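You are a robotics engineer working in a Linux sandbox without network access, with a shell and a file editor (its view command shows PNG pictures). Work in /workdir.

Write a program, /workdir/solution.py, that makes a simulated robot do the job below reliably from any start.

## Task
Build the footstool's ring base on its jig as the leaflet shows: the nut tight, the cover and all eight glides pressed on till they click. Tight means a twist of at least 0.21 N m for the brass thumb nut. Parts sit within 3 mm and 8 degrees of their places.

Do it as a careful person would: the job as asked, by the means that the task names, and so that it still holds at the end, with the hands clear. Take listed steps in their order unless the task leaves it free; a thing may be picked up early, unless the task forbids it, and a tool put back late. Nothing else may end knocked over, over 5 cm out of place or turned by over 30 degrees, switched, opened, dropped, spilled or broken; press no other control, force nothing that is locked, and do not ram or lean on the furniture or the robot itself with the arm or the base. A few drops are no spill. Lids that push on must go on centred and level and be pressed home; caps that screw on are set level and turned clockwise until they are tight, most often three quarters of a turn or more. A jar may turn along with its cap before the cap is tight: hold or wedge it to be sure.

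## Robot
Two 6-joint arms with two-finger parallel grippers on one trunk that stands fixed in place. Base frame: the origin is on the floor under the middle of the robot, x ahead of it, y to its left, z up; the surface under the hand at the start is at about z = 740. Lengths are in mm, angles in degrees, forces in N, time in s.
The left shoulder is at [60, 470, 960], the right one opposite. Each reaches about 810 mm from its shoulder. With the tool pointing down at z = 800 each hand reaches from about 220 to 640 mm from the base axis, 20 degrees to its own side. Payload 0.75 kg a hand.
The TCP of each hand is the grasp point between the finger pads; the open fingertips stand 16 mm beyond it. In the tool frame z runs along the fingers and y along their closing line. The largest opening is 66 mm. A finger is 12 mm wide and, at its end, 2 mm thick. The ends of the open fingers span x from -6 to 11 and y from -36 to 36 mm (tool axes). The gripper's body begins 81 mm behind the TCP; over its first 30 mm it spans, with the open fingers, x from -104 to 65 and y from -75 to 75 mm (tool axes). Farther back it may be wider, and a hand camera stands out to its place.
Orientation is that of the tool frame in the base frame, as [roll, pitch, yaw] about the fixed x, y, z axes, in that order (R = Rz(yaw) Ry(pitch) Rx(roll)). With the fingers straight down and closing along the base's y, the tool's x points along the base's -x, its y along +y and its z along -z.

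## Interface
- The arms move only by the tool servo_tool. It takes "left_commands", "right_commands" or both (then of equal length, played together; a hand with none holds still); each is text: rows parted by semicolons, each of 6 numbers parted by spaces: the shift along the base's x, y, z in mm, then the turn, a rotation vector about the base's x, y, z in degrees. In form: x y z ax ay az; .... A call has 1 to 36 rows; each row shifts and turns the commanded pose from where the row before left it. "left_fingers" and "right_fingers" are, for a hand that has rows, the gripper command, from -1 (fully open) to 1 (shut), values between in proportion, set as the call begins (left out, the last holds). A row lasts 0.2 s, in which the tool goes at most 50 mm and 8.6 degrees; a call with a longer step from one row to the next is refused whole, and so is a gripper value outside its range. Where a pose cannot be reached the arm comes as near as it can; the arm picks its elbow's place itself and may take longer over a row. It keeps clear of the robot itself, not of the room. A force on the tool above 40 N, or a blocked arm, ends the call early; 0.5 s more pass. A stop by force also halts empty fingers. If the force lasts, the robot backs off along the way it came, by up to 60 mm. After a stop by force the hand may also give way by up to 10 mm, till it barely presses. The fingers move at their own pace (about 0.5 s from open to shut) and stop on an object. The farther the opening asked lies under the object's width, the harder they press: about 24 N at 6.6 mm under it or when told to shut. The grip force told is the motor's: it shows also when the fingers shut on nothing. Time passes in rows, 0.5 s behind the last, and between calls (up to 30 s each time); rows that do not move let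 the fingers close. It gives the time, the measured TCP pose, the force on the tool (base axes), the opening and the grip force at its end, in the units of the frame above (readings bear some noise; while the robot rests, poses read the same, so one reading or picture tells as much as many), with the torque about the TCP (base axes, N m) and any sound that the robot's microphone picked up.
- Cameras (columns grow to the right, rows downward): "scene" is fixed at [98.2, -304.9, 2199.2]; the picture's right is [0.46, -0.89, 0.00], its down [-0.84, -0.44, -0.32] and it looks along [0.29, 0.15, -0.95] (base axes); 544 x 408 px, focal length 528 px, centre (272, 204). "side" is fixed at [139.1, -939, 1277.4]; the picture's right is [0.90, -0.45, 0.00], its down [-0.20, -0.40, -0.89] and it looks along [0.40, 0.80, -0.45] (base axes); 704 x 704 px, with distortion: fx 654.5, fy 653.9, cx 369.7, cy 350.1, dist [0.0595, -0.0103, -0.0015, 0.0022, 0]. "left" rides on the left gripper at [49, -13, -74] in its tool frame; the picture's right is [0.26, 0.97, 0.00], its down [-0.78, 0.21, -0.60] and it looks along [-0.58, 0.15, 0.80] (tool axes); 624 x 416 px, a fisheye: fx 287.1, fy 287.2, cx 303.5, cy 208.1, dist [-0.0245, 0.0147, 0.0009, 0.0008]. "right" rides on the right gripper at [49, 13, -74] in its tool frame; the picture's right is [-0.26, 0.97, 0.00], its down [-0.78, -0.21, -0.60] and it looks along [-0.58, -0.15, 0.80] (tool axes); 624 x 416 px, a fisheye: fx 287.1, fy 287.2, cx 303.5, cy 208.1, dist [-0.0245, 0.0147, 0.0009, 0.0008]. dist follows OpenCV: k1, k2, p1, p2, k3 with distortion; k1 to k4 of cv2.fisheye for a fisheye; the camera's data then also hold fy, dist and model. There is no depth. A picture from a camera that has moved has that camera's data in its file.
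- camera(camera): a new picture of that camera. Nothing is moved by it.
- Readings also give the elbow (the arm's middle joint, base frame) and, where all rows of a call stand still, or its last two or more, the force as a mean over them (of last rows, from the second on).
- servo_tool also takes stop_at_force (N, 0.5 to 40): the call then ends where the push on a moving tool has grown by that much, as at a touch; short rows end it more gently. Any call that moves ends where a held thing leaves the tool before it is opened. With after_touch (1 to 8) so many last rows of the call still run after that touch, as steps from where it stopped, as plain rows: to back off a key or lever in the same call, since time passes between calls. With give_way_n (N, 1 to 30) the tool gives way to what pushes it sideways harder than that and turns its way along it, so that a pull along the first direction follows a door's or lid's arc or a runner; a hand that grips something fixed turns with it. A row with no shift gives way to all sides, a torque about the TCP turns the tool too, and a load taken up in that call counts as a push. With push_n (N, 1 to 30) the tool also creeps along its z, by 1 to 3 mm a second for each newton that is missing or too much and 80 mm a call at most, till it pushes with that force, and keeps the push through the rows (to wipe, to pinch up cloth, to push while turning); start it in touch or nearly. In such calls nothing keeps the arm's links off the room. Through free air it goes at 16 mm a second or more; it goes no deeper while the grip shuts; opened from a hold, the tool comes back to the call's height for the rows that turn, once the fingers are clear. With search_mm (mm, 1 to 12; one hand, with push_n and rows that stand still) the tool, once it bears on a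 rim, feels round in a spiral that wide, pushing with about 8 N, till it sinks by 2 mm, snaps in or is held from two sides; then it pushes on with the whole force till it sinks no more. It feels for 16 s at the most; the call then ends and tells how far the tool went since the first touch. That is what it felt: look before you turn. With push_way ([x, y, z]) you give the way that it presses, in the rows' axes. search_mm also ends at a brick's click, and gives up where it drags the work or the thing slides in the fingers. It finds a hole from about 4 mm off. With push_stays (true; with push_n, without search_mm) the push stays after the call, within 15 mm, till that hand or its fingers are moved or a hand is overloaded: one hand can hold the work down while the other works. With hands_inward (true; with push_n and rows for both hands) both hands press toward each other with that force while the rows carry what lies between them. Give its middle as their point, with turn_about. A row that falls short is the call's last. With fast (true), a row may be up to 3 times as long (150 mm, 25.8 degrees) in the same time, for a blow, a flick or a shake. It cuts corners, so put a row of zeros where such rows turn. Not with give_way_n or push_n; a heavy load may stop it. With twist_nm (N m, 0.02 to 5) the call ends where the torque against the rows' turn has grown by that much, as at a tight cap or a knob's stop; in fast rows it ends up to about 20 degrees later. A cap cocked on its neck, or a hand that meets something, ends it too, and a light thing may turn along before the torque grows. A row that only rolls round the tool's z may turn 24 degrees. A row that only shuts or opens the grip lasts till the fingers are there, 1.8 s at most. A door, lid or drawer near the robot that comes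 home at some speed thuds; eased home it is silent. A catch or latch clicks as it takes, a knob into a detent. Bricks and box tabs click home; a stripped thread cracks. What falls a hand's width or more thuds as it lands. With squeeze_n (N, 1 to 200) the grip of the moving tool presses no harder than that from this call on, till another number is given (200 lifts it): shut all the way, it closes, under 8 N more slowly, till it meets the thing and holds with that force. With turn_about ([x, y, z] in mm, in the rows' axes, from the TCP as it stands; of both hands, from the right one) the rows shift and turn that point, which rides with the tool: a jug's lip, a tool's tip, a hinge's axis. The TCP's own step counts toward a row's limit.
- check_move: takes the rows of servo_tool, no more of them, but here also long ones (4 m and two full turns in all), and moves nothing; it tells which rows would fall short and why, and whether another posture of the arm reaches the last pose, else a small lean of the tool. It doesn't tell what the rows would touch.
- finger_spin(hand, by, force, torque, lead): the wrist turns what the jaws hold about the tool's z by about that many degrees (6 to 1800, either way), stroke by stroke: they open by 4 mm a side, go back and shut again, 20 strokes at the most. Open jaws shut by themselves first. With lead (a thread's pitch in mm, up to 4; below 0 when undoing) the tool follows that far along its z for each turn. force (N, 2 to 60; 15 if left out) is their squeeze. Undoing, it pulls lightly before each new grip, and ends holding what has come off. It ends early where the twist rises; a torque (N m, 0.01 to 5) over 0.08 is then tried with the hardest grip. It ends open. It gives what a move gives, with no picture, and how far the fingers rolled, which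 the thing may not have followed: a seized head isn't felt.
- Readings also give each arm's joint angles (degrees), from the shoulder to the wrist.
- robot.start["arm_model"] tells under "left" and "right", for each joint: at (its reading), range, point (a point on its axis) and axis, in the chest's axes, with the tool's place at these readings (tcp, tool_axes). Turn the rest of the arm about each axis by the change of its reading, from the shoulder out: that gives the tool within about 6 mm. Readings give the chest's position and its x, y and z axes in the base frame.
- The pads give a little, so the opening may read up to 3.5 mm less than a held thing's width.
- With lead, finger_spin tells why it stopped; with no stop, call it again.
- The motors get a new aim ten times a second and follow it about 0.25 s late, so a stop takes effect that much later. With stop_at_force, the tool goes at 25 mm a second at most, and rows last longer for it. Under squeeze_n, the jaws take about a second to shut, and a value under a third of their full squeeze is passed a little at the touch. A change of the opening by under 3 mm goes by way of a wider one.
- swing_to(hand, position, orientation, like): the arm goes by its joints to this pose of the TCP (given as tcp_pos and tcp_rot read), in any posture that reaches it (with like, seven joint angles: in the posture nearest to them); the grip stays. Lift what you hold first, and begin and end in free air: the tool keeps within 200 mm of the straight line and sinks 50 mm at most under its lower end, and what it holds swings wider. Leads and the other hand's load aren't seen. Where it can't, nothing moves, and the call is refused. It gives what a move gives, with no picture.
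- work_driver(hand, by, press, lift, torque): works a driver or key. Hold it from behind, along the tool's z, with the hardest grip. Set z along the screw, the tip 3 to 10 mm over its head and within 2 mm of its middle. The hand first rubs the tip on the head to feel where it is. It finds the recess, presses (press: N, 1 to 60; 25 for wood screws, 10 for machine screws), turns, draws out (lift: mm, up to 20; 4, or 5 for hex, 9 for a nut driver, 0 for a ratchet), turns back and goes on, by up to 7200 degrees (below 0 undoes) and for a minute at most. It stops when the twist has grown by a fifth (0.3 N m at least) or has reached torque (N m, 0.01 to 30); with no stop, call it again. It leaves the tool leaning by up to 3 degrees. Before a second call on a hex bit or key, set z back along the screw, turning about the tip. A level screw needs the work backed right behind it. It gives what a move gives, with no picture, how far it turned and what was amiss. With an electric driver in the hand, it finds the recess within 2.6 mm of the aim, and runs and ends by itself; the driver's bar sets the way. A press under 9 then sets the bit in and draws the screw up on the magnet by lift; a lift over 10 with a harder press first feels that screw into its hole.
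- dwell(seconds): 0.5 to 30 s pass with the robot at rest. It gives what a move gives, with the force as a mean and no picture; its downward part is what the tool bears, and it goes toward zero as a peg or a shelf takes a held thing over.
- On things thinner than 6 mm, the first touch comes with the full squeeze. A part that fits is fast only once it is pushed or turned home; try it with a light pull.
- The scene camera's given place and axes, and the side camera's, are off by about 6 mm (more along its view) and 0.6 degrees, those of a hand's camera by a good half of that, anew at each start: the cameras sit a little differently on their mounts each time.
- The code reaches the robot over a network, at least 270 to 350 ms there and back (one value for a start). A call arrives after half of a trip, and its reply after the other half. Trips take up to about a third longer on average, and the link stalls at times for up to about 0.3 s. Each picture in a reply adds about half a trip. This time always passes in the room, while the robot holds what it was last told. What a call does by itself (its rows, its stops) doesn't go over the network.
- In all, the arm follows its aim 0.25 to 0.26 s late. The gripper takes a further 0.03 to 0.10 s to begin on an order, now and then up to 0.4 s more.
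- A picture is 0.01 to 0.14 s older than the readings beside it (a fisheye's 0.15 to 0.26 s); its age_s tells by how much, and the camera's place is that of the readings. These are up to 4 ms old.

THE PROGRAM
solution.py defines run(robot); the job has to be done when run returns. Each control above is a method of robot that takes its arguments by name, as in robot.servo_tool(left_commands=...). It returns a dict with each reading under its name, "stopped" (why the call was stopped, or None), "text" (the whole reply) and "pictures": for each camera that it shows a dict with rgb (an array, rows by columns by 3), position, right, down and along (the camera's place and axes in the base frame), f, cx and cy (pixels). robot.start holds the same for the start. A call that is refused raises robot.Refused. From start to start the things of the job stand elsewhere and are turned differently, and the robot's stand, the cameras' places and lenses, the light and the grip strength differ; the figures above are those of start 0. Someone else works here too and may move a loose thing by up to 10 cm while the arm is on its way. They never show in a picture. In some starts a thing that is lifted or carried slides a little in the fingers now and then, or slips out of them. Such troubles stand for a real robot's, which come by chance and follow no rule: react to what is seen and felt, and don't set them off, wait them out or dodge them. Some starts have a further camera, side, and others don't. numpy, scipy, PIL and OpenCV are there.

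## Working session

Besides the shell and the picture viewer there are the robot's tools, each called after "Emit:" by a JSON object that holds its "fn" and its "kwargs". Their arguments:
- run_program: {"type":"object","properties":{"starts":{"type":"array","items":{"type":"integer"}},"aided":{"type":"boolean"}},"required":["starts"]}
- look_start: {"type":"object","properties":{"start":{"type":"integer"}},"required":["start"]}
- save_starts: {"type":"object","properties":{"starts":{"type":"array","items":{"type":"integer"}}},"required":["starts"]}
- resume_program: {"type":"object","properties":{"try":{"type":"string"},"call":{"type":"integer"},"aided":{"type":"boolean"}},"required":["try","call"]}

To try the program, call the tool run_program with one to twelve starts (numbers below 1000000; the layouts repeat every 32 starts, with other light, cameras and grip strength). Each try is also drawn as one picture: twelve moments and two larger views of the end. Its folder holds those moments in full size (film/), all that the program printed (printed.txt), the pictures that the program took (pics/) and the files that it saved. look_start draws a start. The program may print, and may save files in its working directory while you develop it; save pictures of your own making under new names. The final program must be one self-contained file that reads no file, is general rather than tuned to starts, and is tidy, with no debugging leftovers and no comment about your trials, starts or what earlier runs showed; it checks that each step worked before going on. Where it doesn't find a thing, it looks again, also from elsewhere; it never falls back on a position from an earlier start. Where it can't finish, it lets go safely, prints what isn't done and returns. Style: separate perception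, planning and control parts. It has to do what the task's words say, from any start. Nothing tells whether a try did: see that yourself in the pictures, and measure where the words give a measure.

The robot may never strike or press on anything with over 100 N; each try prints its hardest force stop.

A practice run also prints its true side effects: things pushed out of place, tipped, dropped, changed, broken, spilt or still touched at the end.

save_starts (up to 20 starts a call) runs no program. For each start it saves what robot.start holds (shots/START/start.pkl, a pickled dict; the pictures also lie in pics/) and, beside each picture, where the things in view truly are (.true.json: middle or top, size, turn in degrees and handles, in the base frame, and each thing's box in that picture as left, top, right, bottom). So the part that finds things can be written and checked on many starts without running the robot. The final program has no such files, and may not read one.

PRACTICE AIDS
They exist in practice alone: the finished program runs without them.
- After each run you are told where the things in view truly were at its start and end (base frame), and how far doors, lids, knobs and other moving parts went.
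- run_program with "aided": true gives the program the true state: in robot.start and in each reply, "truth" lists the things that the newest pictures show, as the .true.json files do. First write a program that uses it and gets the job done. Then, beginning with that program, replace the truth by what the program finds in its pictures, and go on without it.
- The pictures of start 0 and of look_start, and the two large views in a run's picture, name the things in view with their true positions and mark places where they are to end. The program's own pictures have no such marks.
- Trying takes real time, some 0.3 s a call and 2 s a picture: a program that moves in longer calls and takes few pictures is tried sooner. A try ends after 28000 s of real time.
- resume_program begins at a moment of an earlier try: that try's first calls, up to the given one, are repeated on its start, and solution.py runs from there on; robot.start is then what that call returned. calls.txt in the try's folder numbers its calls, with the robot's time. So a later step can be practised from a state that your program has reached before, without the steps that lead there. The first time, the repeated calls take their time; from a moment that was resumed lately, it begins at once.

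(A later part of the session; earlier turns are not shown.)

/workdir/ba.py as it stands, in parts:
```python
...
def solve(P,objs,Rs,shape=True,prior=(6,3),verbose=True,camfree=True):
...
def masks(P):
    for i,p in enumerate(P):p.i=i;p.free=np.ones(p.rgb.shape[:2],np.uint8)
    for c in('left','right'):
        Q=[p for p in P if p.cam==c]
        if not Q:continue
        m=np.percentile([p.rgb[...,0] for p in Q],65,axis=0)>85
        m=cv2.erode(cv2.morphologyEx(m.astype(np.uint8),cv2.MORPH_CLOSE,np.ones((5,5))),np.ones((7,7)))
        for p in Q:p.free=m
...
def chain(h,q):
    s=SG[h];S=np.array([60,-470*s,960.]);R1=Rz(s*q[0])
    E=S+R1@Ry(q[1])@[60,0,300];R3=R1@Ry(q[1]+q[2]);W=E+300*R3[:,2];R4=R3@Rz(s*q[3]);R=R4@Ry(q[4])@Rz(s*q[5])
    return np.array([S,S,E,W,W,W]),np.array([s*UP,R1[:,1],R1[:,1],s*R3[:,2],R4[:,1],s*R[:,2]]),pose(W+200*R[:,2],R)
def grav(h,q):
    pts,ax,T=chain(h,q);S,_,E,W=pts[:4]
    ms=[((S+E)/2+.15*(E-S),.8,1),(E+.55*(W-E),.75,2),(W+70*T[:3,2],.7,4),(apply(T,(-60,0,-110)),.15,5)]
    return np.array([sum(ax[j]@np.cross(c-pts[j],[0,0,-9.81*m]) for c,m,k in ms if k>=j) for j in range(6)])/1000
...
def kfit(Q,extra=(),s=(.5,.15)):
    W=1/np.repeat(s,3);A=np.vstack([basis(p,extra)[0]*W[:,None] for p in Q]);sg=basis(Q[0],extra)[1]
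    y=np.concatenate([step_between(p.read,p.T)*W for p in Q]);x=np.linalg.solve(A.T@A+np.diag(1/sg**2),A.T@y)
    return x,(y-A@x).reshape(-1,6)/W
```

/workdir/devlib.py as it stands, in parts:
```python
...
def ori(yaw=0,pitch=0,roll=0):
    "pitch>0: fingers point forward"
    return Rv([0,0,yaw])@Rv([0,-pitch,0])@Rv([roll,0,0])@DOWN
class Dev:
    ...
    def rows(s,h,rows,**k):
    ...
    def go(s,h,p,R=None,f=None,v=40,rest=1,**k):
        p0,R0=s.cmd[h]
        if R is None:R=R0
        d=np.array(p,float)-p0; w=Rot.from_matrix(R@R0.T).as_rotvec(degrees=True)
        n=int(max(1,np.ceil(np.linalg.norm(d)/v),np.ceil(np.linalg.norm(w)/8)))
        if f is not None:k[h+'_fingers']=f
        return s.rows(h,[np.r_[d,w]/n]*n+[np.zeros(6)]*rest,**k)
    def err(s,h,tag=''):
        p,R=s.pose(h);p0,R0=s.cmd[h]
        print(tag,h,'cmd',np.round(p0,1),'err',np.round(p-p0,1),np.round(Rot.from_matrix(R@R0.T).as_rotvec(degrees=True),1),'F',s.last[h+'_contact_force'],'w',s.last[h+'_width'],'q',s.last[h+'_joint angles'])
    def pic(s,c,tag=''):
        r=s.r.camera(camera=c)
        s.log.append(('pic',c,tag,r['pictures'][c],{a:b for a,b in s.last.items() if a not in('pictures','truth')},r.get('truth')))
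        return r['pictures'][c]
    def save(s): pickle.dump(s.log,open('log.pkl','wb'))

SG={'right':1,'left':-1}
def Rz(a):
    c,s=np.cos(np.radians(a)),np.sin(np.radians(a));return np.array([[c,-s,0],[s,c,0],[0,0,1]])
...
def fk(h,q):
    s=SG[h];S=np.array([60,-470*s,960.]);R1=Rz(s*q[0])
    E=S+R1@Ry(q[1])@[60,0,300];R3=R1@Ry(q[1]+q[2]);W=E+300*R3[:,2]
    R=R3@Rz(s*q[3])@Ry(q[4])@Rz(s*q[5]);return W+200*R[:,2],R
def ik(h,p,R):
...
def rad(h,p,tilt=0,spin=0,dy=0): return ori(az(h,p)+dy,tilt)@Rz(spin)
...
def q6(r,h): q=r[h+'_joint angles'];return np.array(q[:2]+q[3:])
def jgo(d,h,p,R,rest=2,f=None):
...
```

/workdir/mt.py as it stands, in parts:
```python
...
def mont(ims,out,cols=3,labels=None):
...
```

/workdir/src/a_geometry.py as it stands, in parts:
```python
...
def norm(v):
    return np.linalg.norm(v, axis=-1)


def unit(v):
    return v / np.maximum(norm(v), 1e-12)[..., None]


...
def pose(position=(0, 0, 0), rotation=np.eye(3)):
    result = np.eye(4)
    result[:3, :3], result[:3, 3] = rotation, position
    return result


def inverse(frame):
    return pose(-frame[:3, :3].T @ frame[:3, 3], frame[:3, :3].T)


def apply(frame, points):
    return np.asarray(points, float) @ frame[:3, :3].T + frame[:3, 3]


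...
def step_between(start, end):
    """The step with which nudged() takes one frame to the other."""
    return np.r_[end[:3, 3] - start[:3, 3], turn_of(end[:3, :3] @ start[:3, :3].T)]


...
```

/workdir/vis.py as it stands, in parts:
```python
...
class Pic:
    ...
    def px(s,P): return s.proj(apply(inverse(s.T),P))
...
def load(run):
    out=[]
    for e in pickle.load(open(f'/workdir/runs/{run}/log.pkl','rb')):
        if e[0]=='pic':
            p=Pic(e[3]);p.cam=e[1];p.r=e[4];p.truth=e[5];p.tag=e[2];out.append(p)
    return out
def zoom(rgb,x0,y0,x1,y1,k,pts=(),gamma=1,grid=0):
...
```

View /workdir/v/a.png

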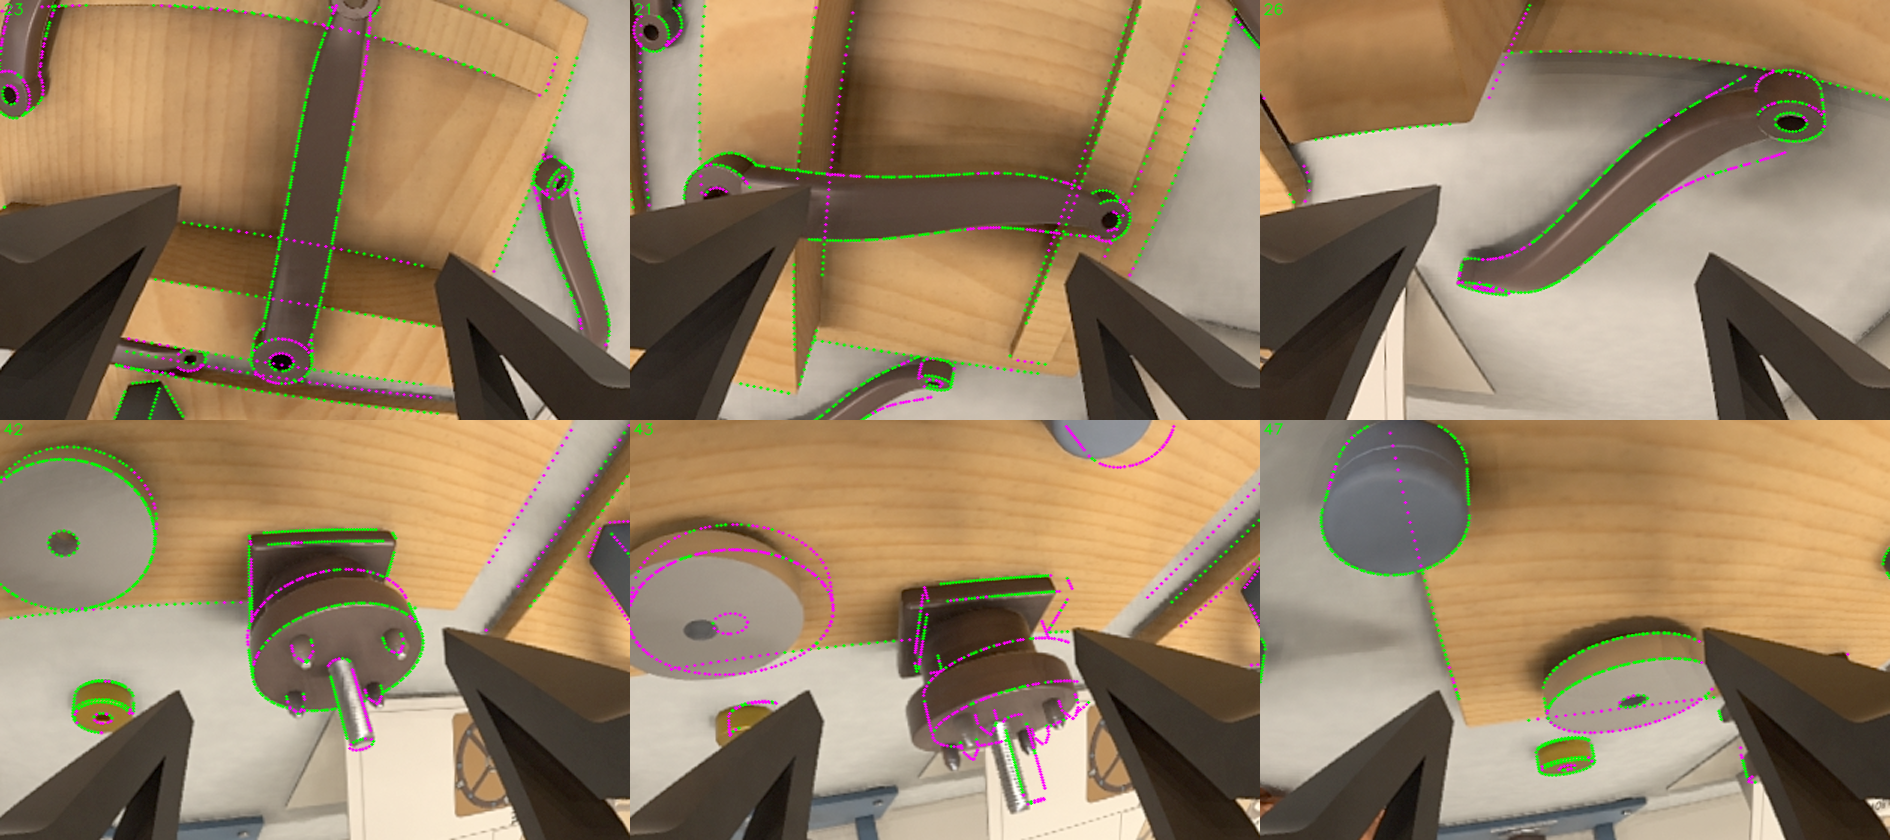

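```bash
cd /workdir; cat >> ba.py <<'E'
def dirs(run,P,b=.15):
    st={};k=0
    for e in pickle.load(open(f'/workdir/runs/{run}/log.pkl','rb')):
        if e[0]=='move':
            for h in SG:
                q=q6(e[3],h);st[h]=np.clip(st.get(h,q),q-b,q+b)
        elif e[0]=='pic':
            if e[1] in SG:P[k].dir=(q6(P[k].r,e[1])-st[e[1]])/b
            k+=1
E
cat > t.py <<'E'
from ba import *
np.set_printoptions(suppress=True,precision=2,linewidth=190)
P=load('006_start5');masks(P);dirs('006_start5',P)
objs,Ts=pickle.load(open('v/ba3.pkl','rb'))
for p,T in zip(P,Ts):p.T=p.prior=T
N={o.name:o for o in objs}
N['leg'].par.update(t0=5,t1=5,t2=5,t3=5,t4=5,w0=6,z_0=5,z_1=8,c=2.5);N['hub'].par.update(f0=29)
N['rack'].par.update(b1=368,a1=258);N['tray'].par.update(y1=-199)
for o in objs:o.mesh=o.fn(**o.par)
Q=P[:28]+P[31:43]+P[44:53]
solve(Q,objs,[4,3,3,3,2,2,2,2,2,2],prior=(3,1),verbose=False)
for n in 'ring nest plate tray rack hub leg cover nut'.split():print(n,', '.join(f'{k}={v:.2f}' for k,v in N[n].par.items()))
pickle.dump((objs,[p.T for p in P]),open('v/ba4.pkl','wb'))
print(q6(P[43].r,'right'))
for Q in(P[:28],P[31:43]+P[44:53]):
  for ex in('g','gb','gw','gbw'):
    x,r=kfit(Q,ex);print(ex,x,r.std(0))
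    if ex=='gb':
        for p,e in zip(Q,r):
            if norm(e[:3])>.9:print(p.i,q6(p.r,p.cam),p.dir,e)
E
time python3 t.py | sed 's/np.float64//g'
```

```text
ring ro=157.20, ri=133.49, z0=818.30, z1=833.89, c=3.64, rp=145.33, pr=3.43, ph=848.45, pt=1.00, br=10.93, bh=843.82
nest a=25.63, b=35.96, l=15.90, z0=754.00, z1=764.63, zc=760.26, ac=28.36
plate h=165.00, z1=753.19, r=25.23
tray x0=-154.38, x1=123.43, y0=-408.36, y1=-200.63, z1=749.00
rack x0=-154.85, x1=104.12, y0=205.42, y1=394.87, z1=747.30, bx0=-140.19, bx1=89.84, a0=227.24, a1=257.75, az=795.29, b0=351.69, b1=367.85, bz=754.76
hub b=24.43, bh=6.73, nr=19.36, f0=28.86, f1=39.06, fr=27.84, pd=19.56, pr=2.94, ph=43.59, pt=0.12, ptop=46.79, sr=3.04, top=67.55
leg L=124.92, r0=8.51, h0=9.84, i0=3.90, r1=11.02, z1=41.55, h1=51.47, i1=4.39, c=1.81, z_0=5.76, z_1=6.88, z_2=15.99, z_3=28.78, z_4=40.55, z_5=46.07, z_6=45.56, w0=5.67, w1=8.22, w2=8.23, w3=8.18, w4=8.51, t0=4.86, t1=4.54, t2=4.23, t3=4.84, t4=4.74
cover r=21.41, h=20.04, c=4.87
nut r=15.74, h=12.60, ri=4.98, c=1.00
[ 27.5  32.2 106.8  19.3   1.1 -19.4]
g [ 0.87 -0.76  0.85 -1.66 -1.53 -1.17 -1.41 -0.84  1.57 -0.03 -0.35  0.02  0.03  0.01  0.04] [0.49 1.23 0.24 0.12 0.09 0.04]
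gb [ 0.86 -0.72  0.73 -1.7  -1.55 -1.15 -1.39 -1.12  1.48  0.   -0.35  0.02  0.02  0.04  0.02  0.05  0.02  0.   -0.06 -0.02 -0.03] [0.59 1.11 0.24 0.12 0.08 0.06]
0 [42.9 35.5 52.7  1.3 92.8  0. ] [-1.  1. -1.  1. -1. -1.] [-1.06 -0.25  0.44 -0.21  0.14 -0.08]
4 [ 44.5  42.6  49.8  -1.1  89.3 159.9] [ 1. -1.  1. -1. -1.  1.] [-0.71  0.78 -0.31 -0.15 -0.14  0.1 ]
6 [ 43.1  16.4 110.5   3.9  19.7  -4. ] [-1. -1.  1.  1. -1. -1.] [-0.72 -1.84 -0.24  0.06 -0.14  0.05]
10 [30.8 56.2 32.8  1.1 91.9 -0.8] [-1.  1. -1.  1.  1.  1.] [-1.43  1.3  -0.19 -0.1   0.01 -0.04]
12 [43.4 21.9 96.1  1.2 62.9 -1.5] [ 1. -1.  1. -1.  1.  1.] [ 0.68 -1.68 -0.22  0.02  0.04  0.11]
13 [ 43.1   2.5 130.7   5.   17.   -5.3] [-1.  1.  1.  1. -1. -1.] [-0.65 -2.53  0.44  0.04 -0.04  0.05]
15 [ 32.   10.5 119.7   4.1  19.8  -4.2] [-1.  1.  1.  1. -1. -1.] [-0.38 -0.96  0.06  0.05 -0.13 -0.  ]
16 [55.3 29.1 82.9  1.1 68.8 -1.4] [ 1.  1. -1. -1.  1.  1.] [ 0.23 -2.12  0.26 -0.02  0.06  0.12]
17 [36.3 49.1 51.7  1.5 50.2 -1.3] [-1.  1. -1.  1. -1.  1.] [-0.76  0.78 -0.13 -0.1  -0.15 -0.1 ]
18 [36.3 42.9 39.3  1.1 89.8 -1. ] [-1. -1. -1. -1.  1.  1.] [-1.25  1.09 -0.13  0.06 -0.12 -0.04]
20 [12.9 20.7 99.9  1.3 59.6 -1.6] [-1.    1.    1.    0.33 -1.    1.  ] [ 0.07  1.21  0.35 -0.07 -0.01 -0.01]
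21 [ 12.9  24.1 102.3   1.1  53.5  11.9] [-1.  1.  1. -1. -1.  1.] [ 0.15  1.35 -0.02 -0.05  0.03  0.01]
22 [ 13.6  12.  133.4  15.    4.9 -15.4] [ 1.  1.  1.  1. -1. -1.] [-0.34  1.09 -0.45  0.01 -0.05  0.03]
24 [ 27.1  16.7 108.8   1.3  55.5 -51.8] [ 1.  1.  1.  1. -1.  1.] [ 0.47 -0.86  0.03 -0.03  0.05  0.16]
25 [12.4 45.  68.7  1.3 56.8 -1.2] [-1.  1.  1.  1. -1.  1.] [-1.23  1.39  0.11  0.18 -0.07 -0.01]
26 [12.4 38.1 89.9  2.8 27.3 -2.9] [-1.  1.  1.  1. -1. -1.] [-1.36  1.09  0.02  0.4   0.06  0.05]
27 [  3.3   8.5 131.5   1.7  39.8  -2. ] [-1.    1.    1.    1.   -1.   -0.33] [-0.08  1.42  0.02 -0.06  0.08  0.02]
gw [ 0.49 -0.14  0.07 -1.67 -1.19 -1.48 -1.72 -0.82 -0.43  0.04 -0.27  0.06  0.   -0.07 -0.08 -4.86 -0.81 -1.79  0.1   0.14 -0.01] [0.21 0.29 0.19 0.08 0.05 0.04]
gbw [ 0.49 -0.15  0.07 -1.67 -1.19 -1.47 -1.72 -0.84 -0.43  0.04 -0.27  0.06  0.01 -0.07 -0.09  0.   -0.    0.   -0.   -0.01 -0.01 -4.82 -0.82 -1.83  0.1   0.14 -0.01] [0.22 0.29 0.19 0.08 0.05 0.04]
g [-1.8   0.89 -1.62  3.42  3.25 -1.08  3.83 -1.55 -0.85 -0.35 -0.2  -0.04 -0.03  0.02  0.34] [1.03 2.47 1.09 0.28 0.18 0.17]
gb [-1.79  0.95 -1.68  3.47  3.29 -1.09  4.2  -2.28 -1.21 -0.29 -0.12 -0.02 -0.03 -0.    0.27 -0.15 -0.01  0.09  0.17  0.21  0.09] [0.95 2.13 0.91 0.29 0.21 0.2 ]
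31 [53.8 42.  47.9  0.8 80.6  0. ] [ 1.  1. -1.  1.  1. -1.] [ 0.25 -1.15  0.38  0.19 -0.17 -0.03]
32 [53.4 41.6 59.3  0.8 50.6 -0.4] [-1. -1.  1.  1. -1. -1.] [ 0.59 -2.19  1.33  0.34  0.27 -0.08]
33 [53.3 44.4 65.4  1.9 25.3 -1.9] [-1.  1.  1.  1. -1. -1.] [-0.95 -1.07  1.54  0.53  0.54  0.34]
34 [ 53.4  41.1  62.5   1.7  64.8 -60.7] [-0.33 -1.   -1.   -0.33  1.   -1.  ] [ 0.12 -3.01 -0.37  0.45  0.2  -0.08]
36 [ 54.8  46.2  49.1  -1.3  86.8 160.2] [ 1.  1. -1. -1.  1.  1.] [ 0.78 -1.14  0.6   0.1   0.14  0.22]
37 [45.2 43.1 61.4  0.7 66.9 -0.5] [-1. -1.  1.  1. -1. -1.] [ 1.35 -1.84  0.43 -0.03  0.02 -0.12]
38 [54.8 43.5 59.4  0.9 78.  -0.5] [ 1.  1. -1.  1.  1. -1.] [ 0.04 -1.71  0.4   0.02 -0.23  0.17]
39 [52.  23.8 69.7  0.6 87.5 -0.4] [-1.   -1.    1.   -1.    1.    0.33] [ 2.36 -4.07 -0.55  0.51 -0.24 -0.16]
40 [29.3 20.3 84.4  0.7 76.2 -0.6] [-1.   -1.    1.   -0.33 -1.   -1.  ] [ 0.82 -0.56 -2.19 -0.18 -0.09 -0.22]
41 [27.9 57.4 38.7  0.7 84.3 -0.3] [-1.    1.    1.   -0.33 -1.    1.  ] [ 2.72  2.88 -0.56 -0.55  0.3  -0.2 ]
42 [27.6 32.7 94.2  3.3 22.7 -3.2] [-1.  1.  1.  1. -1. -1.] [-0.44  1.64 -0.39  0.24  0.22  0.22]
44 [ 27.9  61.2  32.3  -1.   89.1 119.9] [ 1.  1.  1. -1. -1.  1.] [ 1.66  3.04 -1.73 -0.29  0.56  0.24]
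45 [  27.9   61.7   31.2    0.5   89.9 -119.8] [ 0.33 -1.    1.    1.   -1.   -1.  ] [ 0.87  1.72 -0.37 -0.46  0.06 -0.01]
46 [21.6 44.7 71.6  0.2 63.7 -0.4] [-1.  1.  1. -1. -1.  1.] [ 1.41  2.48 -0.02 -0.19  0.26 -0.01]
47 [ 21.6  28.6 118.6  -0.5  -5.4   0.3] [-1.  1.  1. -1. -1.  1.] [-0.37  1.26  0.39  0.08  0.04 -0.24]
48 [17.3 54.2 57.2  0.1 48.6 -0.3] [-1.    1.    1.    0.33 -1.   -0.33] [ 1.57  4.1  -1.4  -0.05  0.05 -0.08]
50 [ 22.2   5.9 160.7   0.7 -16.9  -0.5] [ 1.  1.  1.  1. -1. -1.] [ 0.53 -1.54  0.72 -0.33 -0.01 -0.14]
51 [ 11.6  17.5 126.7   0.4  35.3  -0.3] [-1.    1.    1.    1.   -1.   -0.33] [ 0.75  1.36 -0.26 -0.15  0.16  0.19]
52 [46.4 33.7 91.3  0.1 54.7  0. ] [ 0.33  1.    1.   -1.   -1.    1.  ] [-0.93 -1.16  0.84 -0.1   0.17  0.24]
gw [-1.06 -0.84 -0.33  3.1   2.81 -0.38  3.72 -1.1  -1.25 -0.11 -0.23  0.03  0.    0.09 -0.03  7.97 -2.29 -1.53  0.04  0.67 -0.02] [0.46 0.83 0.39 0.23 0.13 0.19]
gbw [-1.09 -0.75 -0.42  3.13  2.83 -0.43  3.91 -1.43 -1.38 -0.09 -0.19  0.03  0.    0.09 -0.13 -0.06 -0.01  0.01  0.1   0.    0.05  7.55 -2.15 -1.57  0.04  0.65 -0.02] [0.42 0.78 0.39 0.22 0.12 0.18]
real	0m26.180s
user	0m25.813s
sys	0m0.348s
```

```bash
cd /workdir; cat > t.py <<'E'
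from ba import *
np.set_printoptions(suppress=True,precision=3,linewidth=190)
L=[e for e in pickle.load(open('runs/006_start5/log.pkl','rb')) if e[0]=='move']
def rd(r,h): return pose(r[h+'_tcp_pos'],Rotation.from_euler('xyz',r[h+'_tcp_rot'],degrees=True).as_matrix())
for h in SG:
    E=[e for e in L if e[1]==h]
    # geometry
    A=[];y=[]
    for e in E:
        q=q6(e[3],h);pts,ax,T=chain(h,q);J=np.r_[np.radians(np.cross(ax,T[:3,3]-pts)).T,ax.T]
        A.append(np.c_[J,np.r_[np.array([unit(pts[2]-pts[1]),unit(pts[3]-pts[2]),*T[:3,:3].T]).T,np.zeros((3,5))]]);y.append(step_between(T,rd(e[3],h)))
    W=np.tile([1,1,1,8,8,8],len(A));A=np.vstack(A)*W[:,None];y=np.concatenate(y)*W;x=np.linalg.lstsq(A,y,rcond=None)[0];print(h,'geom',x,(y-A@x).std())
    dq=[];tau=[];G=[];D=[];last=None
    for e in E:
        q=q6(e[3],h);qc=ik(h,*e[2]);pts,ax,T=chain(h,q);Tr=rd(e[3],h)
        if last is not None and abs(q[4])>15:
            J=np.r_[np.cross(ax,T[:3,3]-pts).T/1000,ax.T]
            dq.append(ik(h,Tr[:3,3],Tr[:3,:3])-qc);tau.append(J.T@np.r_[e[3].get(h+'_mean force',e[3][h+'_contact_force']),e[3][h+'_ft_torque']]);G.append(grav(h,q));D.append(qc-last if h+'_mean force' in e[3] else 0*q)
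        last=qc
    dq,tau,G,D=map(np.array,(dq,tau,G,D));rest=np.abs(D).sum(1)>0
    for j in range(6):
        A=np.c_[dq[:,j],G[:,j],np.ones(len(dq))][rest];x=np.linalg.lstsq(A,tau[rest,j],rcond=None)[0]
        k=np.abs(D[:,j])>2.5;B=np.c_[np.sign(D[k,j]),G[k,j],np.ones(k.sum())];z=np.linalg.lstsq(B,dq[k,j],rcond=None)[0]
        print(j,'tau=K,g,c',x,'res %.2f'%(tau[rest,j]-A@x).std(),'| dq=dir,g,c',z,'res %.2f'%(dq[k,j]-B@z).std(),k.sum(),'range',dq[rest,j].min().round(2),dq[rest,j].max().round(2))
E
time python3 t.py 2>&1| sed 's/np.float64//g' | grep -v -i warn
```

```text
  ret = _var(a, axis=axis, dtype=dtype, out=out, ddof=ddof,
  arrmean = um.true_divide(arrmean, div, out=arrmean,
  ret = ret.dtype.type(ret / rcount)
right geom [ 0.014 -0.08   0.074 -0.003 -0.026  0.062 -0.247  0.064 -0.    -0.055 -0.345] 0.33794766069227344
0 tau=K,g,c [0.238 0.    0.074] res 0.25 | dq=dir,g,c [-0.296  0.    -0.026] res 0.37 6 range -0.77 1.04
1 tau=K,g,c [ 0.152 -0.009 -0.23 ] res 1.02 | dq=dir,g,c [-0.969  0.312 -2.193] res 0.30 15 range -2.67 3.94
2 tau=K,g,c [ 0.275 -0.001 -0.724] res 1.88 | dq=dir,g,c [-0.741 -0.093  0.776] res 1.55 19 range -4.9 1.7
3 tau=K,g,c [ 0.024 -0.447  0.006] res 0.07 | dq=dir,g,c [0. 0. 0.] res nan 0 range -1.29 3.22
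4 tau=K,g,c [-0.252 -0.496 -0.36 ] res 1.58 | dq=dir,g,c [-0.322 -3.386  0.861] res 1.18 20 range -1.0 3.68
5 tau=K,g,c [-0.01  -7.389 -0.014] res 0.05 | dq=dir,g,c [ 0.201 37.792 -0.029] res 0.20 6 range -3.04 0.33
left geom [-0.016 -0.075  0.077  0.014 -0.032  0.033 -0.168  0.034  0.066 -0.09  -0.327] 0.3292957072346323
0 tau=K,g,c [-0.088  0.    -0.011] res 0.25 | dq=dir,g,c [ 0.053  0.    -0.414] res 0.18 9 range -0.84 0.29
1 tau=K,g,c [ 0.526  0.175 -1.366] res 0.84 | dq=dir,g,c [-0.904  0.162 -1.075] res 0.47 23 range -1.71 1.91
2 tau=K,g,c [-0.266  2.264 -7.946] res 1.86 | dq=dir,g,c [-0.326  1.162 -3.487] res 1.04 21 range -3.09 3.53
3 tau=K,g,c [ 0.03   0.022 -0.024] res 0.09 | dq=dir,g,c [-0.529 -3.095  1.476] res 0.00 3 range -1.16 4.97
4 tau=K,g,c [ 0.184 -1.025  0.327] res 1.47 | dq=dir,g,c [-0.293 -2.527  0.99 ] res 0.90 23 range -1.73 3.95
5 tau=K,g,c [-0.007 25.766 -0.055] res 0.07 | dq=dir,g,c [  0.036 146.058  -0.787] res 0.42 12 range -5.19 0.33
real	0m0.463s
user	0m0.404s
sys	0m0.047s
```

```bash
cd /workdir; cat > solution.py <<'E'
import sys,os
sys.path.insert(0,'/workdir')
from devlib import *
def qgo(d,h,q,rest=0):
    p,R=fk(h,q);p0,R0=d.cmd[h]
    d.rows(h,[np.r_[p-p0,Rot.from_matrix(R@R0.T).as_rotvec(degrees=True)]]+[np.zeros(6)]*rest)
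def short(r,h): return '; '.join(l for l in r['text'].split('\n') if not l.startswith(({'left':'right','right':'left'}[h],'chest',h+'_elbow',h+' joints')))
def run(robot):
    d=Dev(robot)
    t0=time.time()
    jgo(d,'right',[380,-250,900],rad('right',[380,-250]))
    jgo(d,'left',[450,90,930],rad('left',[450,90]))
    for h in('left','right'):
        q0=ik(h,*d.cmd[h]);d.log.append(('tag','ramp'))
        for a in list(np.arange(.4,3.3,.4))+list(np.arange(2.8,-2.1,-.4))+list(np.arange(-1.6,2.1,.4)):
            qgo(d,h,q0+a*np.array([1,1,-1,1,1,1]),3)
        for i in range(2):
            d.last=robot.dwell(seconds=3);d.log.append(('move',h,d.cmd[h],d.last))
        d.log.append(('tag','end'))
    for h in('left','right'):
        p=[520,-430*SG[h],1060]
        jgo(d,h,p,ori(0,55))
        for f in(-1,-.5,0,.4,.75,1,-1):
            d.rows(h,[np.zeros(6)]*2,**{h+'_fingers':f});print(f,d.last[h+'_width'],d.last[h+'_finger_force']);d.pic(h,'fing')
    # view the left gripper
    for s in(0,90,-90):
        jgo(d,'left',[420,90,980],ori(-45)@Rz(s+90 if s<90 else 150))
        if s==0:jgo(d,'right',[300,-90,1060],ori(50,55))
        d.pic('right','grip');d.pic('side','grip')
    jgo(d,'right',[400,-250,900],rad('right',[400,-250]),f=1)
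    h='right';p=[420,-220,800]
    jgo(d,h,p,rad(h,p));d.pic(h,'press')
    for i in range(14):
        d.go(h,d.cmd[h][0]-[0,0,5],rest=3);d.err(h,'press')
        if i in(5,9,13):d.pic(h,'press')
    jgo(d,h,[420,-220,785],rad(h,p));d.err(h)
    r=d.rows(h,[[0,0,-4,0,0,0]]*12,stop_at_force=6);print(short(r,h));d.err(h)
    r=d.rows(h,[[0,0,0,0,0,0]]*3);print(short(r,h))
    r=d.rows(h,[[0,0,20,0,0,0]]+[[0]*6]*3);print(short(r,h))
    r=d.rows(h,[[0,0,0,0,0,0]]*20,push_n=10);print(short(r,h))
    r=d.rows(h,[[0,0,0,0,0,0]]*3);print(short(r,h))
    r=d.rows(h,[[0,0,0,0,0,0]]*10,push_n=10,search_mm=3);print(short(r,h))
    r=d.rows(h,[[0,0,40,0,0,0]]*3);print(short(r,h))
    h='left';p=[420,74,900]
    jgo(d,h,p,ori(-45),f=1);jgo(d,h,[362,120,900],ori(-45));jgo(d,h,[362,120,828],ori(-45))
    for i in range(12):
        d.go(h,d.cmd[h][0]+[-4,1.5,0],rest=3);d.err(h,'jig')
        if d.last['stopped']:break
    d.pic('scene');d.pic(h)
    d.rows(h,[[30,-10,0,0,0,0],[0,0,40,0,0,0],[0,0,40,0,0,0]])
    d.save();print(time.time()-t0)
    print('.'*1600)
E
```

```text
(no output)
```

Emit:
{"fn": "run_program", "kwargs": {"starts": [5], "aided": true}}

```text
start 5: the program ran to its end; ended at 270 s after 154 calls; force stops 1, the hardest at 41 N; side effects: none; picture: runs/007_start5/film.png
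truly, at the start (base frame, mm): stool leg middle [623.0, 345.0, 750.0], turned -49.0 degrees; stool leg middle [357.0, 451.0, 756.0], turned -105.0 degrees; stool leg middle [469.0, 373.0, 782.0], turned -90.0 degrees; stool leg middle [358.0, 252.0, 752.0], turned -179.0 degrees; stool hub middle [577.0, -197.0, 783.0], turned -172.0 degrees; clamp disc middle [547.0, -281.0, 759.0], turned -90.0 degrees; brass thumb nut middle [660.0, -288.0, 746.0], turned -166.0 degrees; hub cover middle [324.0, -367.0, 750.0], turned -177.0 degrees; ring glide middle [359.0, -262.0, 756.0], turned 41.0 degrees; ring glide middle [519.0, -400.0, 747.0], turned 60.0 degrees; ring glide middle [470.0, -335.0, 756.0], turned 37.0 degrees; ring glide middle [378.0, -407.0, 747.0], turned -88.0 degrees; ring glide middle [390.0, -117.0, 751.0], turned -178.0 degrees; ring glide middle [311.0, -287.0, 756.0], turned 89.0 degrees; ring glide middle [272.0, -193.0, 747.0], turned 91.0 degrees; ring glide middle [484.0, -201.0, 756.0], turned -24.0 degrees
truly, at the end (base frame, mm): stool leg middle [623.0, 345.0, 750.0], turned -49.0 degrees; stool leg middle [357.0, 451.0, 756.0], turned -105.0 degrees; stool leg middle [469.0, 373.0, 782.0], turned -90.0 degrees; stool leg middle [357.0, 259.0, 752.0], turned 179.0 degrees; stool hub middle [581.0, -195.0, 783.0], turned -173.0 degrees; clamp disc middle [551.0, -278.0, 759.0], turned -90.0 degrees; brass thumb nut middle [660.0, -288.0, 746.0], turned -166.0 degrees; hub cover middle [324.0, -367.0, 750.0], turned -177.0 degrees; ring glide middle [363.0, -259.0, 756.0], turned 40.0 degrees; ring glide middle [519.0, -400.0, 747.0], turned 60.0 degrees; ring glide middle [474.0, -332.0, 756.0], turned 36.0 degrees; ring glide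 middle [378.0, -407.0, 747.0], turned -88.0 degrees; ring glide middle [391.0, -115.0, 751.0], turned -180.0 degrees; ring glide middle [315.0, -283.0, 756.0], turned 89.0 degrees; ring glide middle [272.0, -193.0, 747.0], turned 91.0 degrees; ring glide middle [488.0, -198.0, 756.0], turned -25.0 degrees
 q [48.7, 28.2, 0.0, 95.3, 0.9, 54.7, 4.1]
jig left cmd [334.  130.5 828. ] err [19.4  0.8  3.9] [-2.  -0.8  1.2] F [18.8, -14.7, -2.0] w 0.2 q [48.8, 27.6, 0.0, 96.2, 0.9, 54.2, 4.4]
jig left cmd [330. 132. 828.] err [21.   1.4  4.1] [-2.1 -0.9  1.3] F [21.0, -14.4, -0.8] w 0.2 q [48.9, 27.0, 0.0, 97.1, 0.8, 53.8, 4.6]
jig left cmd [326.  133.5 828. ] err [21.2  2.3  4.4] [-2.  -0.9  1.4] F [20.6, -13.5, -0.6] w 0.2 q [49.1, 26.4, 0.0, 98.2, 0.8, 53.4, 4.9]
jig left cmd [322. 135. 828.] err [22.6  1.9  4.6] [-2.1 -1.   1.5] F [20.9, -15.1, -1.1] w 0.2 q [49.2, 25.8, 0.0, 99.1, 0.7, 52.9, 5.2]
jig left cmd [318.  136.5 828. ] err [22.1  3.   4.9] [-2.  -0.9  1.5] F [20.3, -13.0, 0.2] w 0.2 q [49.5, 25.2, 0.0, 100.2, 0.7, 52.5, 5.5]
jig left cmd [314. 138. 828.] err [23.3  2.9  5.3] [-2.  -1.1  1.5] F [20.9, -13.1, -0.6] w 0.2 q [49.6, 24.6, 0.0, 101.1, 0.6, 52.1, 5.7]
176.0563144683838
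................................................................................................................................................................................................................................................................................................................................................................................................................................................................................................................................................................................................................................................................................................................................................................................................................................................................................................................................................................................................................................................................................................................................................................................................................................................................................................................................................................................................................................................................................................................................................................................................................................................................
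```

```bash
cd /workdir; grep -v ' dir ' runs/007_start5/printed.txt | cut -c1-520 | sed 's/right_//g; s/ w .* q / q /'| head -60; cat > t.py <<'E'
from ba import *
np.set_printoptions(suppress=True,precision=2,linewidth=190)
L=pickle.load(open('runs/007_start5/log.pkl','rb'))
def rd(r,h): return pose(r[h+'_tcp_pos'],Rotation.from_euler('xyz',r[h+'_tcp_rot'],degrees=True).as_matrix())
on=0;n=0
for e in L:
    if e[0]=='tag':on=e[1]=='ramp';q0=None;n+=on
    elif on and n==1:
        h=e[1];qc=ik(h,*e[2]);q0=qc if q0 is None else q0;q=q6(e[3],h);pts,ax,T=chain(h,q);J=np.r_[np.cross(ax,T[:3,3]-pts).T/1000,ax.T]
        print('%.1f'%(qc-q0)[0],q-qc,J.T@np.r_[e[3][h+'_mean force'],e[3][h+'_ft_torque']])
E
python3 t.py
```

```text
-1 65.7 0.1
-0.5 49.8 0.0
0 33.0 0.0
0.4 20.1 0.0
0.75 8.0 0.0
1 0.1 17.4
-1 65.4 0.1
-1 65.9 0.1
-0.5 50.1 0.2
0 33.1 0.1
0.4 20.1 0.3
0.75 7.9 0.0
1 0.1 17.2
-1 65.4 0.0
press right cmd [ 420. -220.  795.] err [-2.8 -4.5  2.7] [ 0.6  0.5 -0.7] F [-3.7, -3.2, 1.6] q [34.1, 30.3, 0.0, 99.4, 1.1, 50.4, -0.7]
press right cmd [ 420. -220.  790.] err [-2.2 -4.1  3.1] [ 0.7  0.4 -0.7] F [-3.0, -2.5, 1.5] q [34.1, 30.9, 0.0, 99.4, 1.1, 49.7, -0.7]
press right cmd [ 420. -220.  785.] err [-1.3 -3.2  3.8] [ 0.8  0.2 -0.7] F [-0.8, -1.7, 3.3] q [34.1, 31.5, 0.0, 99.4, 1.1, 48.9, -0.7]
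press right cmd [ 420. -220.  780.] err [-1.  -3.   4.3] [ 1.   0.2 -0.6] F [-1.4, -2.1, 1.8] q [34.1, 32.0, 0.0, 99.4, 1.1, 48.2, -0.8]
press right cmd [ 420. -220.  775.] err [-1.6 -3.2  4.4] [ 0.7  0.4 -0.6] F [-1.9, -1.2, 2.6] q [34.1, 32.7, 0.0, 99.4, 1.1, 47.8, -0.8]
press right cmd [ 420. -220.  770.] err [-1.6 -3.6  4.1] [ 0.7  0.5 -0.5] F [-2.5, -1.6, 2.6] q [34.1, 33.4, 0.0, 99.4, 1.1, 47.3, -1.0]
press right cmd [ 420. -220.  765.] err [-1.3 -3.   4.2] [ 0.8  0.3 -0.5] F [-0.8, -1.2, 2.8] q [34.2, 34.0, 0.0, 99.4, 1.1, 46.4, -1.0]
press right cmd [ 420. -220.  760.] err [-0.9 -2.7  5. ] [ 0.8  0.3 -0.5] F [-0.5, -0.4, 2.5] q [34.2, 34.6, 0.0, 99.4, 1.2, 45.8, -1.0]
press right cmd [ 420. -220.  755.] err [-1.1 -3.1  8.5] [ 0.8  0.3 -0.5] F [-3.3, -2.9, 10.0] q [34.2, 34.8, 0.0, 99.4, 1.2, 45.6, -1.0]
press right cmd [ 420. -220.  750.] err [-0.9 -3.1 13.2] [ 0.8  0.2 -0.5] F [-7.1, -5.4, 19.9] q [34.1, 34.8, 0.0, 99.4, 1.1, 45.5, -1.1]
press right cmd [ 420. -220.  745.] err [ 0.  -2.4 18.1] [ 0.9  0.  -0.5] F [-11.3, -7.1, 27.8] q [34.1, 34.9, 0.0, 99.4, 1.2, 45.3, -1.1]
press right cmd [ 420. -220.  740.] err [ 1.3 -1.4 23.1] [ 1.3 -0.2 -0.5] F [-11.2, -8.4, 32.8] q [34.1, 34.9, 0.0, 99.3, 1.3, 44.9, -1.1]
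STOP stopped in row 3 (right hand): the force on the tool passed its limit at 41 N (the readings are from after the stop); the commanded pose is now the measured one
press right cmd [ 420. -220.  735.] err [ 2.8  0.2 28.8] [ 1.6 -0.6 -0.6] F [0.6, 2.7, 4.2] q [34.1, 34.8, 0.0, 99.3, 1.4, 44.5, -1.2]
press right cmd [ 420. -220.  730.] err [ 3.8  1.4 33.8] [ 2.  -1.  -0.6] F [-1.2, 0.5, 5.7] q [34.1, 34.8, 0.0, 99.3, 1.6, 44.0, -1.2]
 right cmd [ 420. -220.  785.] err [-1.1 -2.2 19.6] [ 0.7  0.5 -0.4] F [0.7, 0.0, -4.7] q [34.2, 29.8, 0.0, 98.6, 1.2, 51.6, -1.0]
time: 213.8; tcp_pos: [425.8, -218.5, 770.0]; tcp_rot: [179.2, 2.0, -145.7]; contact_force: [1.4, 1.2, 2.4]; ft_torque: [-0.07, 0.04, 0.02]; width: 0.1; finger_force: 0.1; joint angles: [34.2, 34.2, 0.0, 98.9, 1.1, 45.0, -0.9]; stops so far: 1, the hardest at 41 N
 right cmd [ 420. -220.  737.] err [ 5.8  1.5 33. ] [ 1.8 -1.2 -0.5] F [1.4, 1.2, 2.4] q [34.2, 34.2, 0.0, 98.9, 1.1, 45.0, -0.9]
time: 215.3; tcp_pos: [425.6, -218.6, 769.8]; tcp_rot: [179.2, 2.0, -145.7]; contact_force: [0.8, -0.5, 3.1]; mean force: [0.64, 0.22, 2.54]; ft_torque: [-0.1, 0.07, -0.03]; width: 0.1; finger_force: 0.1; joint angles: [34.2, 34.2, 0.0, 98.9, 1.1, 44.9, -0.9]; stops so far: 1, the hardest at 41 N
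time: 216.9; tcp_pos: [420.7, -221.5, 778.1]; tcp_rot: [179.2, 0.5, -145.7]; contact_force: [4.0, 2.3, -4.2]; mean force: [3.54, 2.33, -4.06]; ft_torque: [0.06, -0.07, -0.03]; width: 0.1; finger_force: 0.0; joint angles: [34.2, 33.1, 0.0, 98.9, 1.1, 47.5, -1.0]; stops so far: 1, the hardest at 41 N
time: 221.8; tcp_pos: [425.0, -219.3, 763.6]; tcp_rot: [179.2, 1.7, -145.8]; contact_force: [-6.7, -5.0, 13.5]; mean force: [-4.3, -3.03, 9.07]; ft_torque: [-0.07, 0.06, -0.01]; width: 0.2; finger_force: 0.5; joint angles: [34.1, 35.0, 0.0, 98.9, 1.1, 44.4, -0.9]; stops so far: 1, the hardest at 41 N
time: 223.2; tcp_pos: [425.1, -219.3, 763.6]; tcp_rot: [179.2, 1.7, -145.8]; contact_force: [-6.3, -4.5, 14.4]; mean force: [-6.49, -4.57, 13.15]; ft_torque: [-0.05, 0.09, 0.03]; width: 0.2; finger_force: 0.1; joint angles: [34.1, 35.0, 0.0, 98.9, 1.1, 44.4, -0.9]; stops so far: 1, the hardest at 41 N
time: 240.3; tcp_pos: [424.6, -219.0, 763.9]; tcp_rot: [179.2, 3.0, -146.4]; contact_force: [-2.5, -4.9, 12.7]; mean force: [1.52, 0.8, 10.44]; ft_torque: [-0.06, -0.01, 0.17]; width: 0.4; finger_force: 1.1; joint angles: [34.2, 34.4, 0.0, 100.2, 1.2, 42.5, -0.3]; the right tool went since the first touch: [-0.2, -0.1, 0.1]; stops so far: 1, the hardest at 41 N
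time: 241.8; tcp_pos: [415.6, -221.0, 863.3]; tcp_rot: [179.2, 0.1, -146.0]; contact_force: [1.2, -0.2, -3.8]; ft_torque: [0.07, -0.02, 0.07]; width: 0.2; finger_force: 0.1; joint angles: [34.6, 23.3, 0.0, 96.4, 0.9, 60.2, 0.1]; stops so far: 1, the hardest at 41 N
jig left cmd [358.  121.5 828. ] err [ 0.   2.6 -1.9] [-0.1  1.3 -0.3] F [3.5, -2.6, 0.5] q [48.8, 31.1, 0.0, 91.2, 1.3, 58.6, 2.7]
jig left cmd [354. 123. 828.] err [ 4.2  1.2 -2.3] [-0.5  0.9  0. ] F [9.5, -8.4, -0.3] q [48.8, 30.8, 0.0, 91.8, 1.2, 57.6, 3.0]
jig left cmd [350.  124.5 828. ] err [ 8.2  0.  -2. ] [-1.   0.4  0.3] F [13.8, -12.0, -1.6] q [48.8, 30.3, 0.0, 92.6, 1.2, 56.6, 3.4]
jig left cmd [346. 126. 828.] err [11.6  0.2  0.1] [-1.3 -0.1  0.5] F [16.6, -13.3, -3.0] q [48.7, 29.6, 0.0, 93.5, 1.0, 56.0, 3.6]
jig left cmd [342.  127.5 828. ] err [15.   0.2  1.7] [-1.6 -0.5  0.7] F [19.4, -14.7, -3.3] q [48.7, 28.8, 0.0, 94.5, 0.9, 55.1, 3.9]
jig left cmd [338. 129. 828.] err [17.3  0.6  2.8] [-1.8 -0.6  0.9] F [18.5, -16.0, -0.8] q [48.7, 28.2, 0.0, 95.3, 0.9, 54.7, 4.1]
jig left cmd [334.  130.5 828. ] err [19.4  0.8  3.9] [-2.  -0.8  1.2] F [18.8, -14.7, -2.0] q [48.8, 27.6, 0.0, 96.2, 0.9, 54.2, 4.4]
jig left cmd [330. 132. 828.] err [21.   1.4  4.1] [-2.1 -0.9  1.3] F [21.0, -14.4, -0.8] q [48.9, 27.0, 0.0, 97.1, 0.8, 53.8, 4.6]
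jig left cmd [326.  133.5 828. ] err [21.2  2.3  4.4] [-2.  -0.9  1.4] F [20.6, -13.5, -0.6] q [49.1, 26.4, 0.0, 98.2, 0.8, 53.4, 4.9]
jig left cmd [322. 135. 828.] err [22.6  1.9  4.6] [-2.1 -1.   1.5] F [20.9, -15.1, -1.1] q [49.2, 25.8, 0.0, 99.1, 0.7, 52.9, 5.2]
jig left cmd [318.  136.5 828. ] err [22.1  3.   4.9] [-2.  -0.9  1.5] F [20.3, -13.0, 0.2] q [49.5, 25.2, 0.0, 100.2, 0.7, 52.5, 5.5]
jig left cmd [314. 138. 828.] err [23.3  2.9  5.3] [-2.  -1.1  1.5] F [20.9, -13.1, -0.6] q [49.6, 24.6, 0.0, 101.1, 0.6, 52.1, 5.7]
176.0563144683838
........................................................................................................................................................................................................................................................................................................................................................................................................................................................................................................................................
0.0 [-0.86  0.06  0.37  1.1   0.67 -0.6 ] [-0.16  1.53  3.49 -0.13  2.64  0.03]
0.4 [-0.66 -0.04  0.47  1.2   0.47 -0.6 ] [-0.21  0.58  1.81 -0.1   1.56 -0.08]
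0.8 [-0.56 -0.04  0.37  0.8   0.57 -0.6 ] [-0.16  1.09  2.61 -0.16  2.11 -0.09]
1.2 [-0.66  0.06  0.47  0.9   0.47 -0.8 ] [ 0.11  1.05  2.96 -0.1   2.39 -0.07]
1.6 [-0.56  0.06  0.37  1.    0.57 -0.9 ] [-0.1   1.53  3.42 -0.18  2.59 -0.09]
2.0 [-0.56  0.16  0.27  1.    0.77 -0.7 ] [ 0.01  1.14  2.91 -0.16  2.36 -0.08]
2.4 [-0.56  0.16  0.17  1.    0.77 -0.7 ] [ 0.11  1.01  2.7  -0.1   2.2  -0.06]
2.8 [-0.56 -0.04  0.47  1.    0.37 -0.7 ] [ 0.05  0.49  1.65 -0.12  1.39 -0.07]
2.4 [-0.16  0.36  0.07  1.    0.27 -0.3 ] [-0.12 -1.   -1.59  0.07 -1.04  0.1 ]
2.0 [-0.26  0.76 -0.13  1.    0.57 -0.3 ] [-0.03 -0.81 -1.65 -0.03 -1.31  0.03]
1.6 [-0.16  1.16  0.07  1.1   0.47 -0.1 ] [ 0.33  0.02 -1.28  0.12 -1.38  0.07]
1.2 [-0.16  1.46 -0.33  1.1   0.97 -0.  ] [-0.05  0.41 -0.95  0.12 -1.2   0.11]
0.8 [-0.26  1.66 -0.43  1.2   0.67  0.1 ] [-0.12 -0.98 -3.64  0.09 -3.15  0.12]
0.4 [-0.26  1.46 -0.23  1.3   0.47 -0.4 ] [ 0.18 -0.8  -3.44  0.19 -3.05  0.08]
0.0 [-0.26  1.86 -0.63  1.3   0.97 -0.3 ] [ 0.02  0.53 -1.33  0.08 -1.7   0.05]
-0.4 [-0.26  1.46 -0.33  1.2   0.67 -0.1 ] [ 0.15 -0.97 -3.65  0.13 -3.17  0.11]
-0.8 [-0.26  1.86 -0.73  1.4   1.07 -0.1 ] [ 0.18  0.11 -1.84  0.14 -1.91  0.1 ]
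-1.2 [-0.16  1.56 -0.33  1.1   0.67 -0.4 ] [ 0.06 -0.41 -2.73  0.08 -2.55  0.09]
-1.6 [-0.16  1.76 -0.73  1.1   1.07 -0.3 ] [ 0.2  -0.27 -2.6   0.11 -2.48  0.02]
-2.0 [-0.26  1.56 -0.33  1.3   0.67 -0.3 ] [ 0.2  -0.59 -3.15  0.19 -2.78  0.12]
-2.4 [-0.16  1.76 -0.63  1.1   0.97 -0.1 ] [ 0.23 -0.27 -2.72  0.17 -2.57  0.1 ]
-2.0 [-0.56  1.26 -0.13  1.    0.57 -0.5 ] [-0.08 -0.16 -2.24 -0.12 -2.2  -0.06]
-1.6 [-0.76  0.86  0.27  1.2   0.37 -0.7 ] [-0.29  0.12 -1.04 -0.2  -1.09 -0.12]
-1.2 [-0.56  0.46  0.67  0.9  -0.03 -0.7 ] [-0.13  0.68  0.38 -0.14 -0.03 -0.11]
-0.8 [-0.66  0.06  0.37  1.    0.57 -0.8 ] [-0.16  1.29  3.08 -0.14  2.35 -0.07]
-0.4 [-0.66  0.06  0.27  1.1   0.87 -0.9 ] [-0.11  1.48  3.44 -0.16  2.61 -0.11]
0.0 [-0.56 -0.14  0.57  1.2   0.47 -0.9 ] [ 0.09  1.27  3.28 -0.12  2.58 -0.06]
0.4 [-0.46 -0.14  0.47  0.8   0.57 -0.8 ] [ 0.04  1.54  3.46 -0.06  2.63 -0.08]
0.8 [-0.66  0.06  0.37  0.8   0.57 -0.5 ] [-0.23  1.67  3.57 -0.24  2.65 -0.1 ]
1.2 [-0.66  0.06  0.27  1.    0.67 -0.6 ] [ 0.07  1.32  3.08 -0.13  2.38 -0.12]
1.6 [-0.66 -0.04  0.57  1.1   0.47 -0.7 ] [-0.03  0.69  2.16 -0.05  1.78 -0.12]
1.6 [-0.66 -0.04  0.47  1.1   0.47 -0.7 ] [-0.05  1.46  3.24 -0.09  2.5  -0.05]
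1.6 [-0.56  0.06  0.37  1.    0.47 -0.6 ] [ 0.08  1.    2.5  -0.03  1.98 -0.09]
```

```bash
cd /workdir; cat > t.py <<'E'
from ba import *
np.set_printoptions(suppress=True,precision=2,linewidth=190)
P=load('007_start5')
def rd(r,h): return pose(r[h+'_tcp_pos'],Rotation.from_euler('xyz',r[h+'_tcp_rot'],degrees=True).as_matrix())
G=[p for p in P if p.tag=='grip']
ims=[]
for p in G:
    if p.cam=='right':ims.append(zoom(p.rgb,0,0,624,416,1,gamma=.5))
for p in G:
    if p.cam=='side':
        u=p.px(apply(rd(p.r,'left'),[0,0,-80]))[0].astype(int);x=max(u[0]-104,0);y=max(u[1]-69,0);ims.append(zoom(p.rgb,x,y,x+208,y+138,3,gamma=.5))
F=[p for p in P if p.tag=='fing']
ims+=[zoom(F[i].rgb,0,0,624,416,1,gamma=.6) for i in(2,3,12)]
mont(ims,'v/a.png',3)
for p in F[::7]:print(inverse(rd(p.r,p.cam))@p.read)
E
time python3 t.py
```

```text
[[  0.26  -0.78  -0.58  48.01]
 [  0.97   0.21   0.15 -13.62]
 [ -0.    -0.6    0.8  -73.9 ]
 [  0.     0.     0.     1.  ]]
[[ -0.26  -0.78  -0.58  49.04]
 [  0.97  -0.21  -0.15  12.66]
 [  0.    -0.6    0.8  -73.14]
 [  0.     0.     0.     1.  ]]
real	0m1.710s
user	0m1.493s
sys	0m0.137s
```

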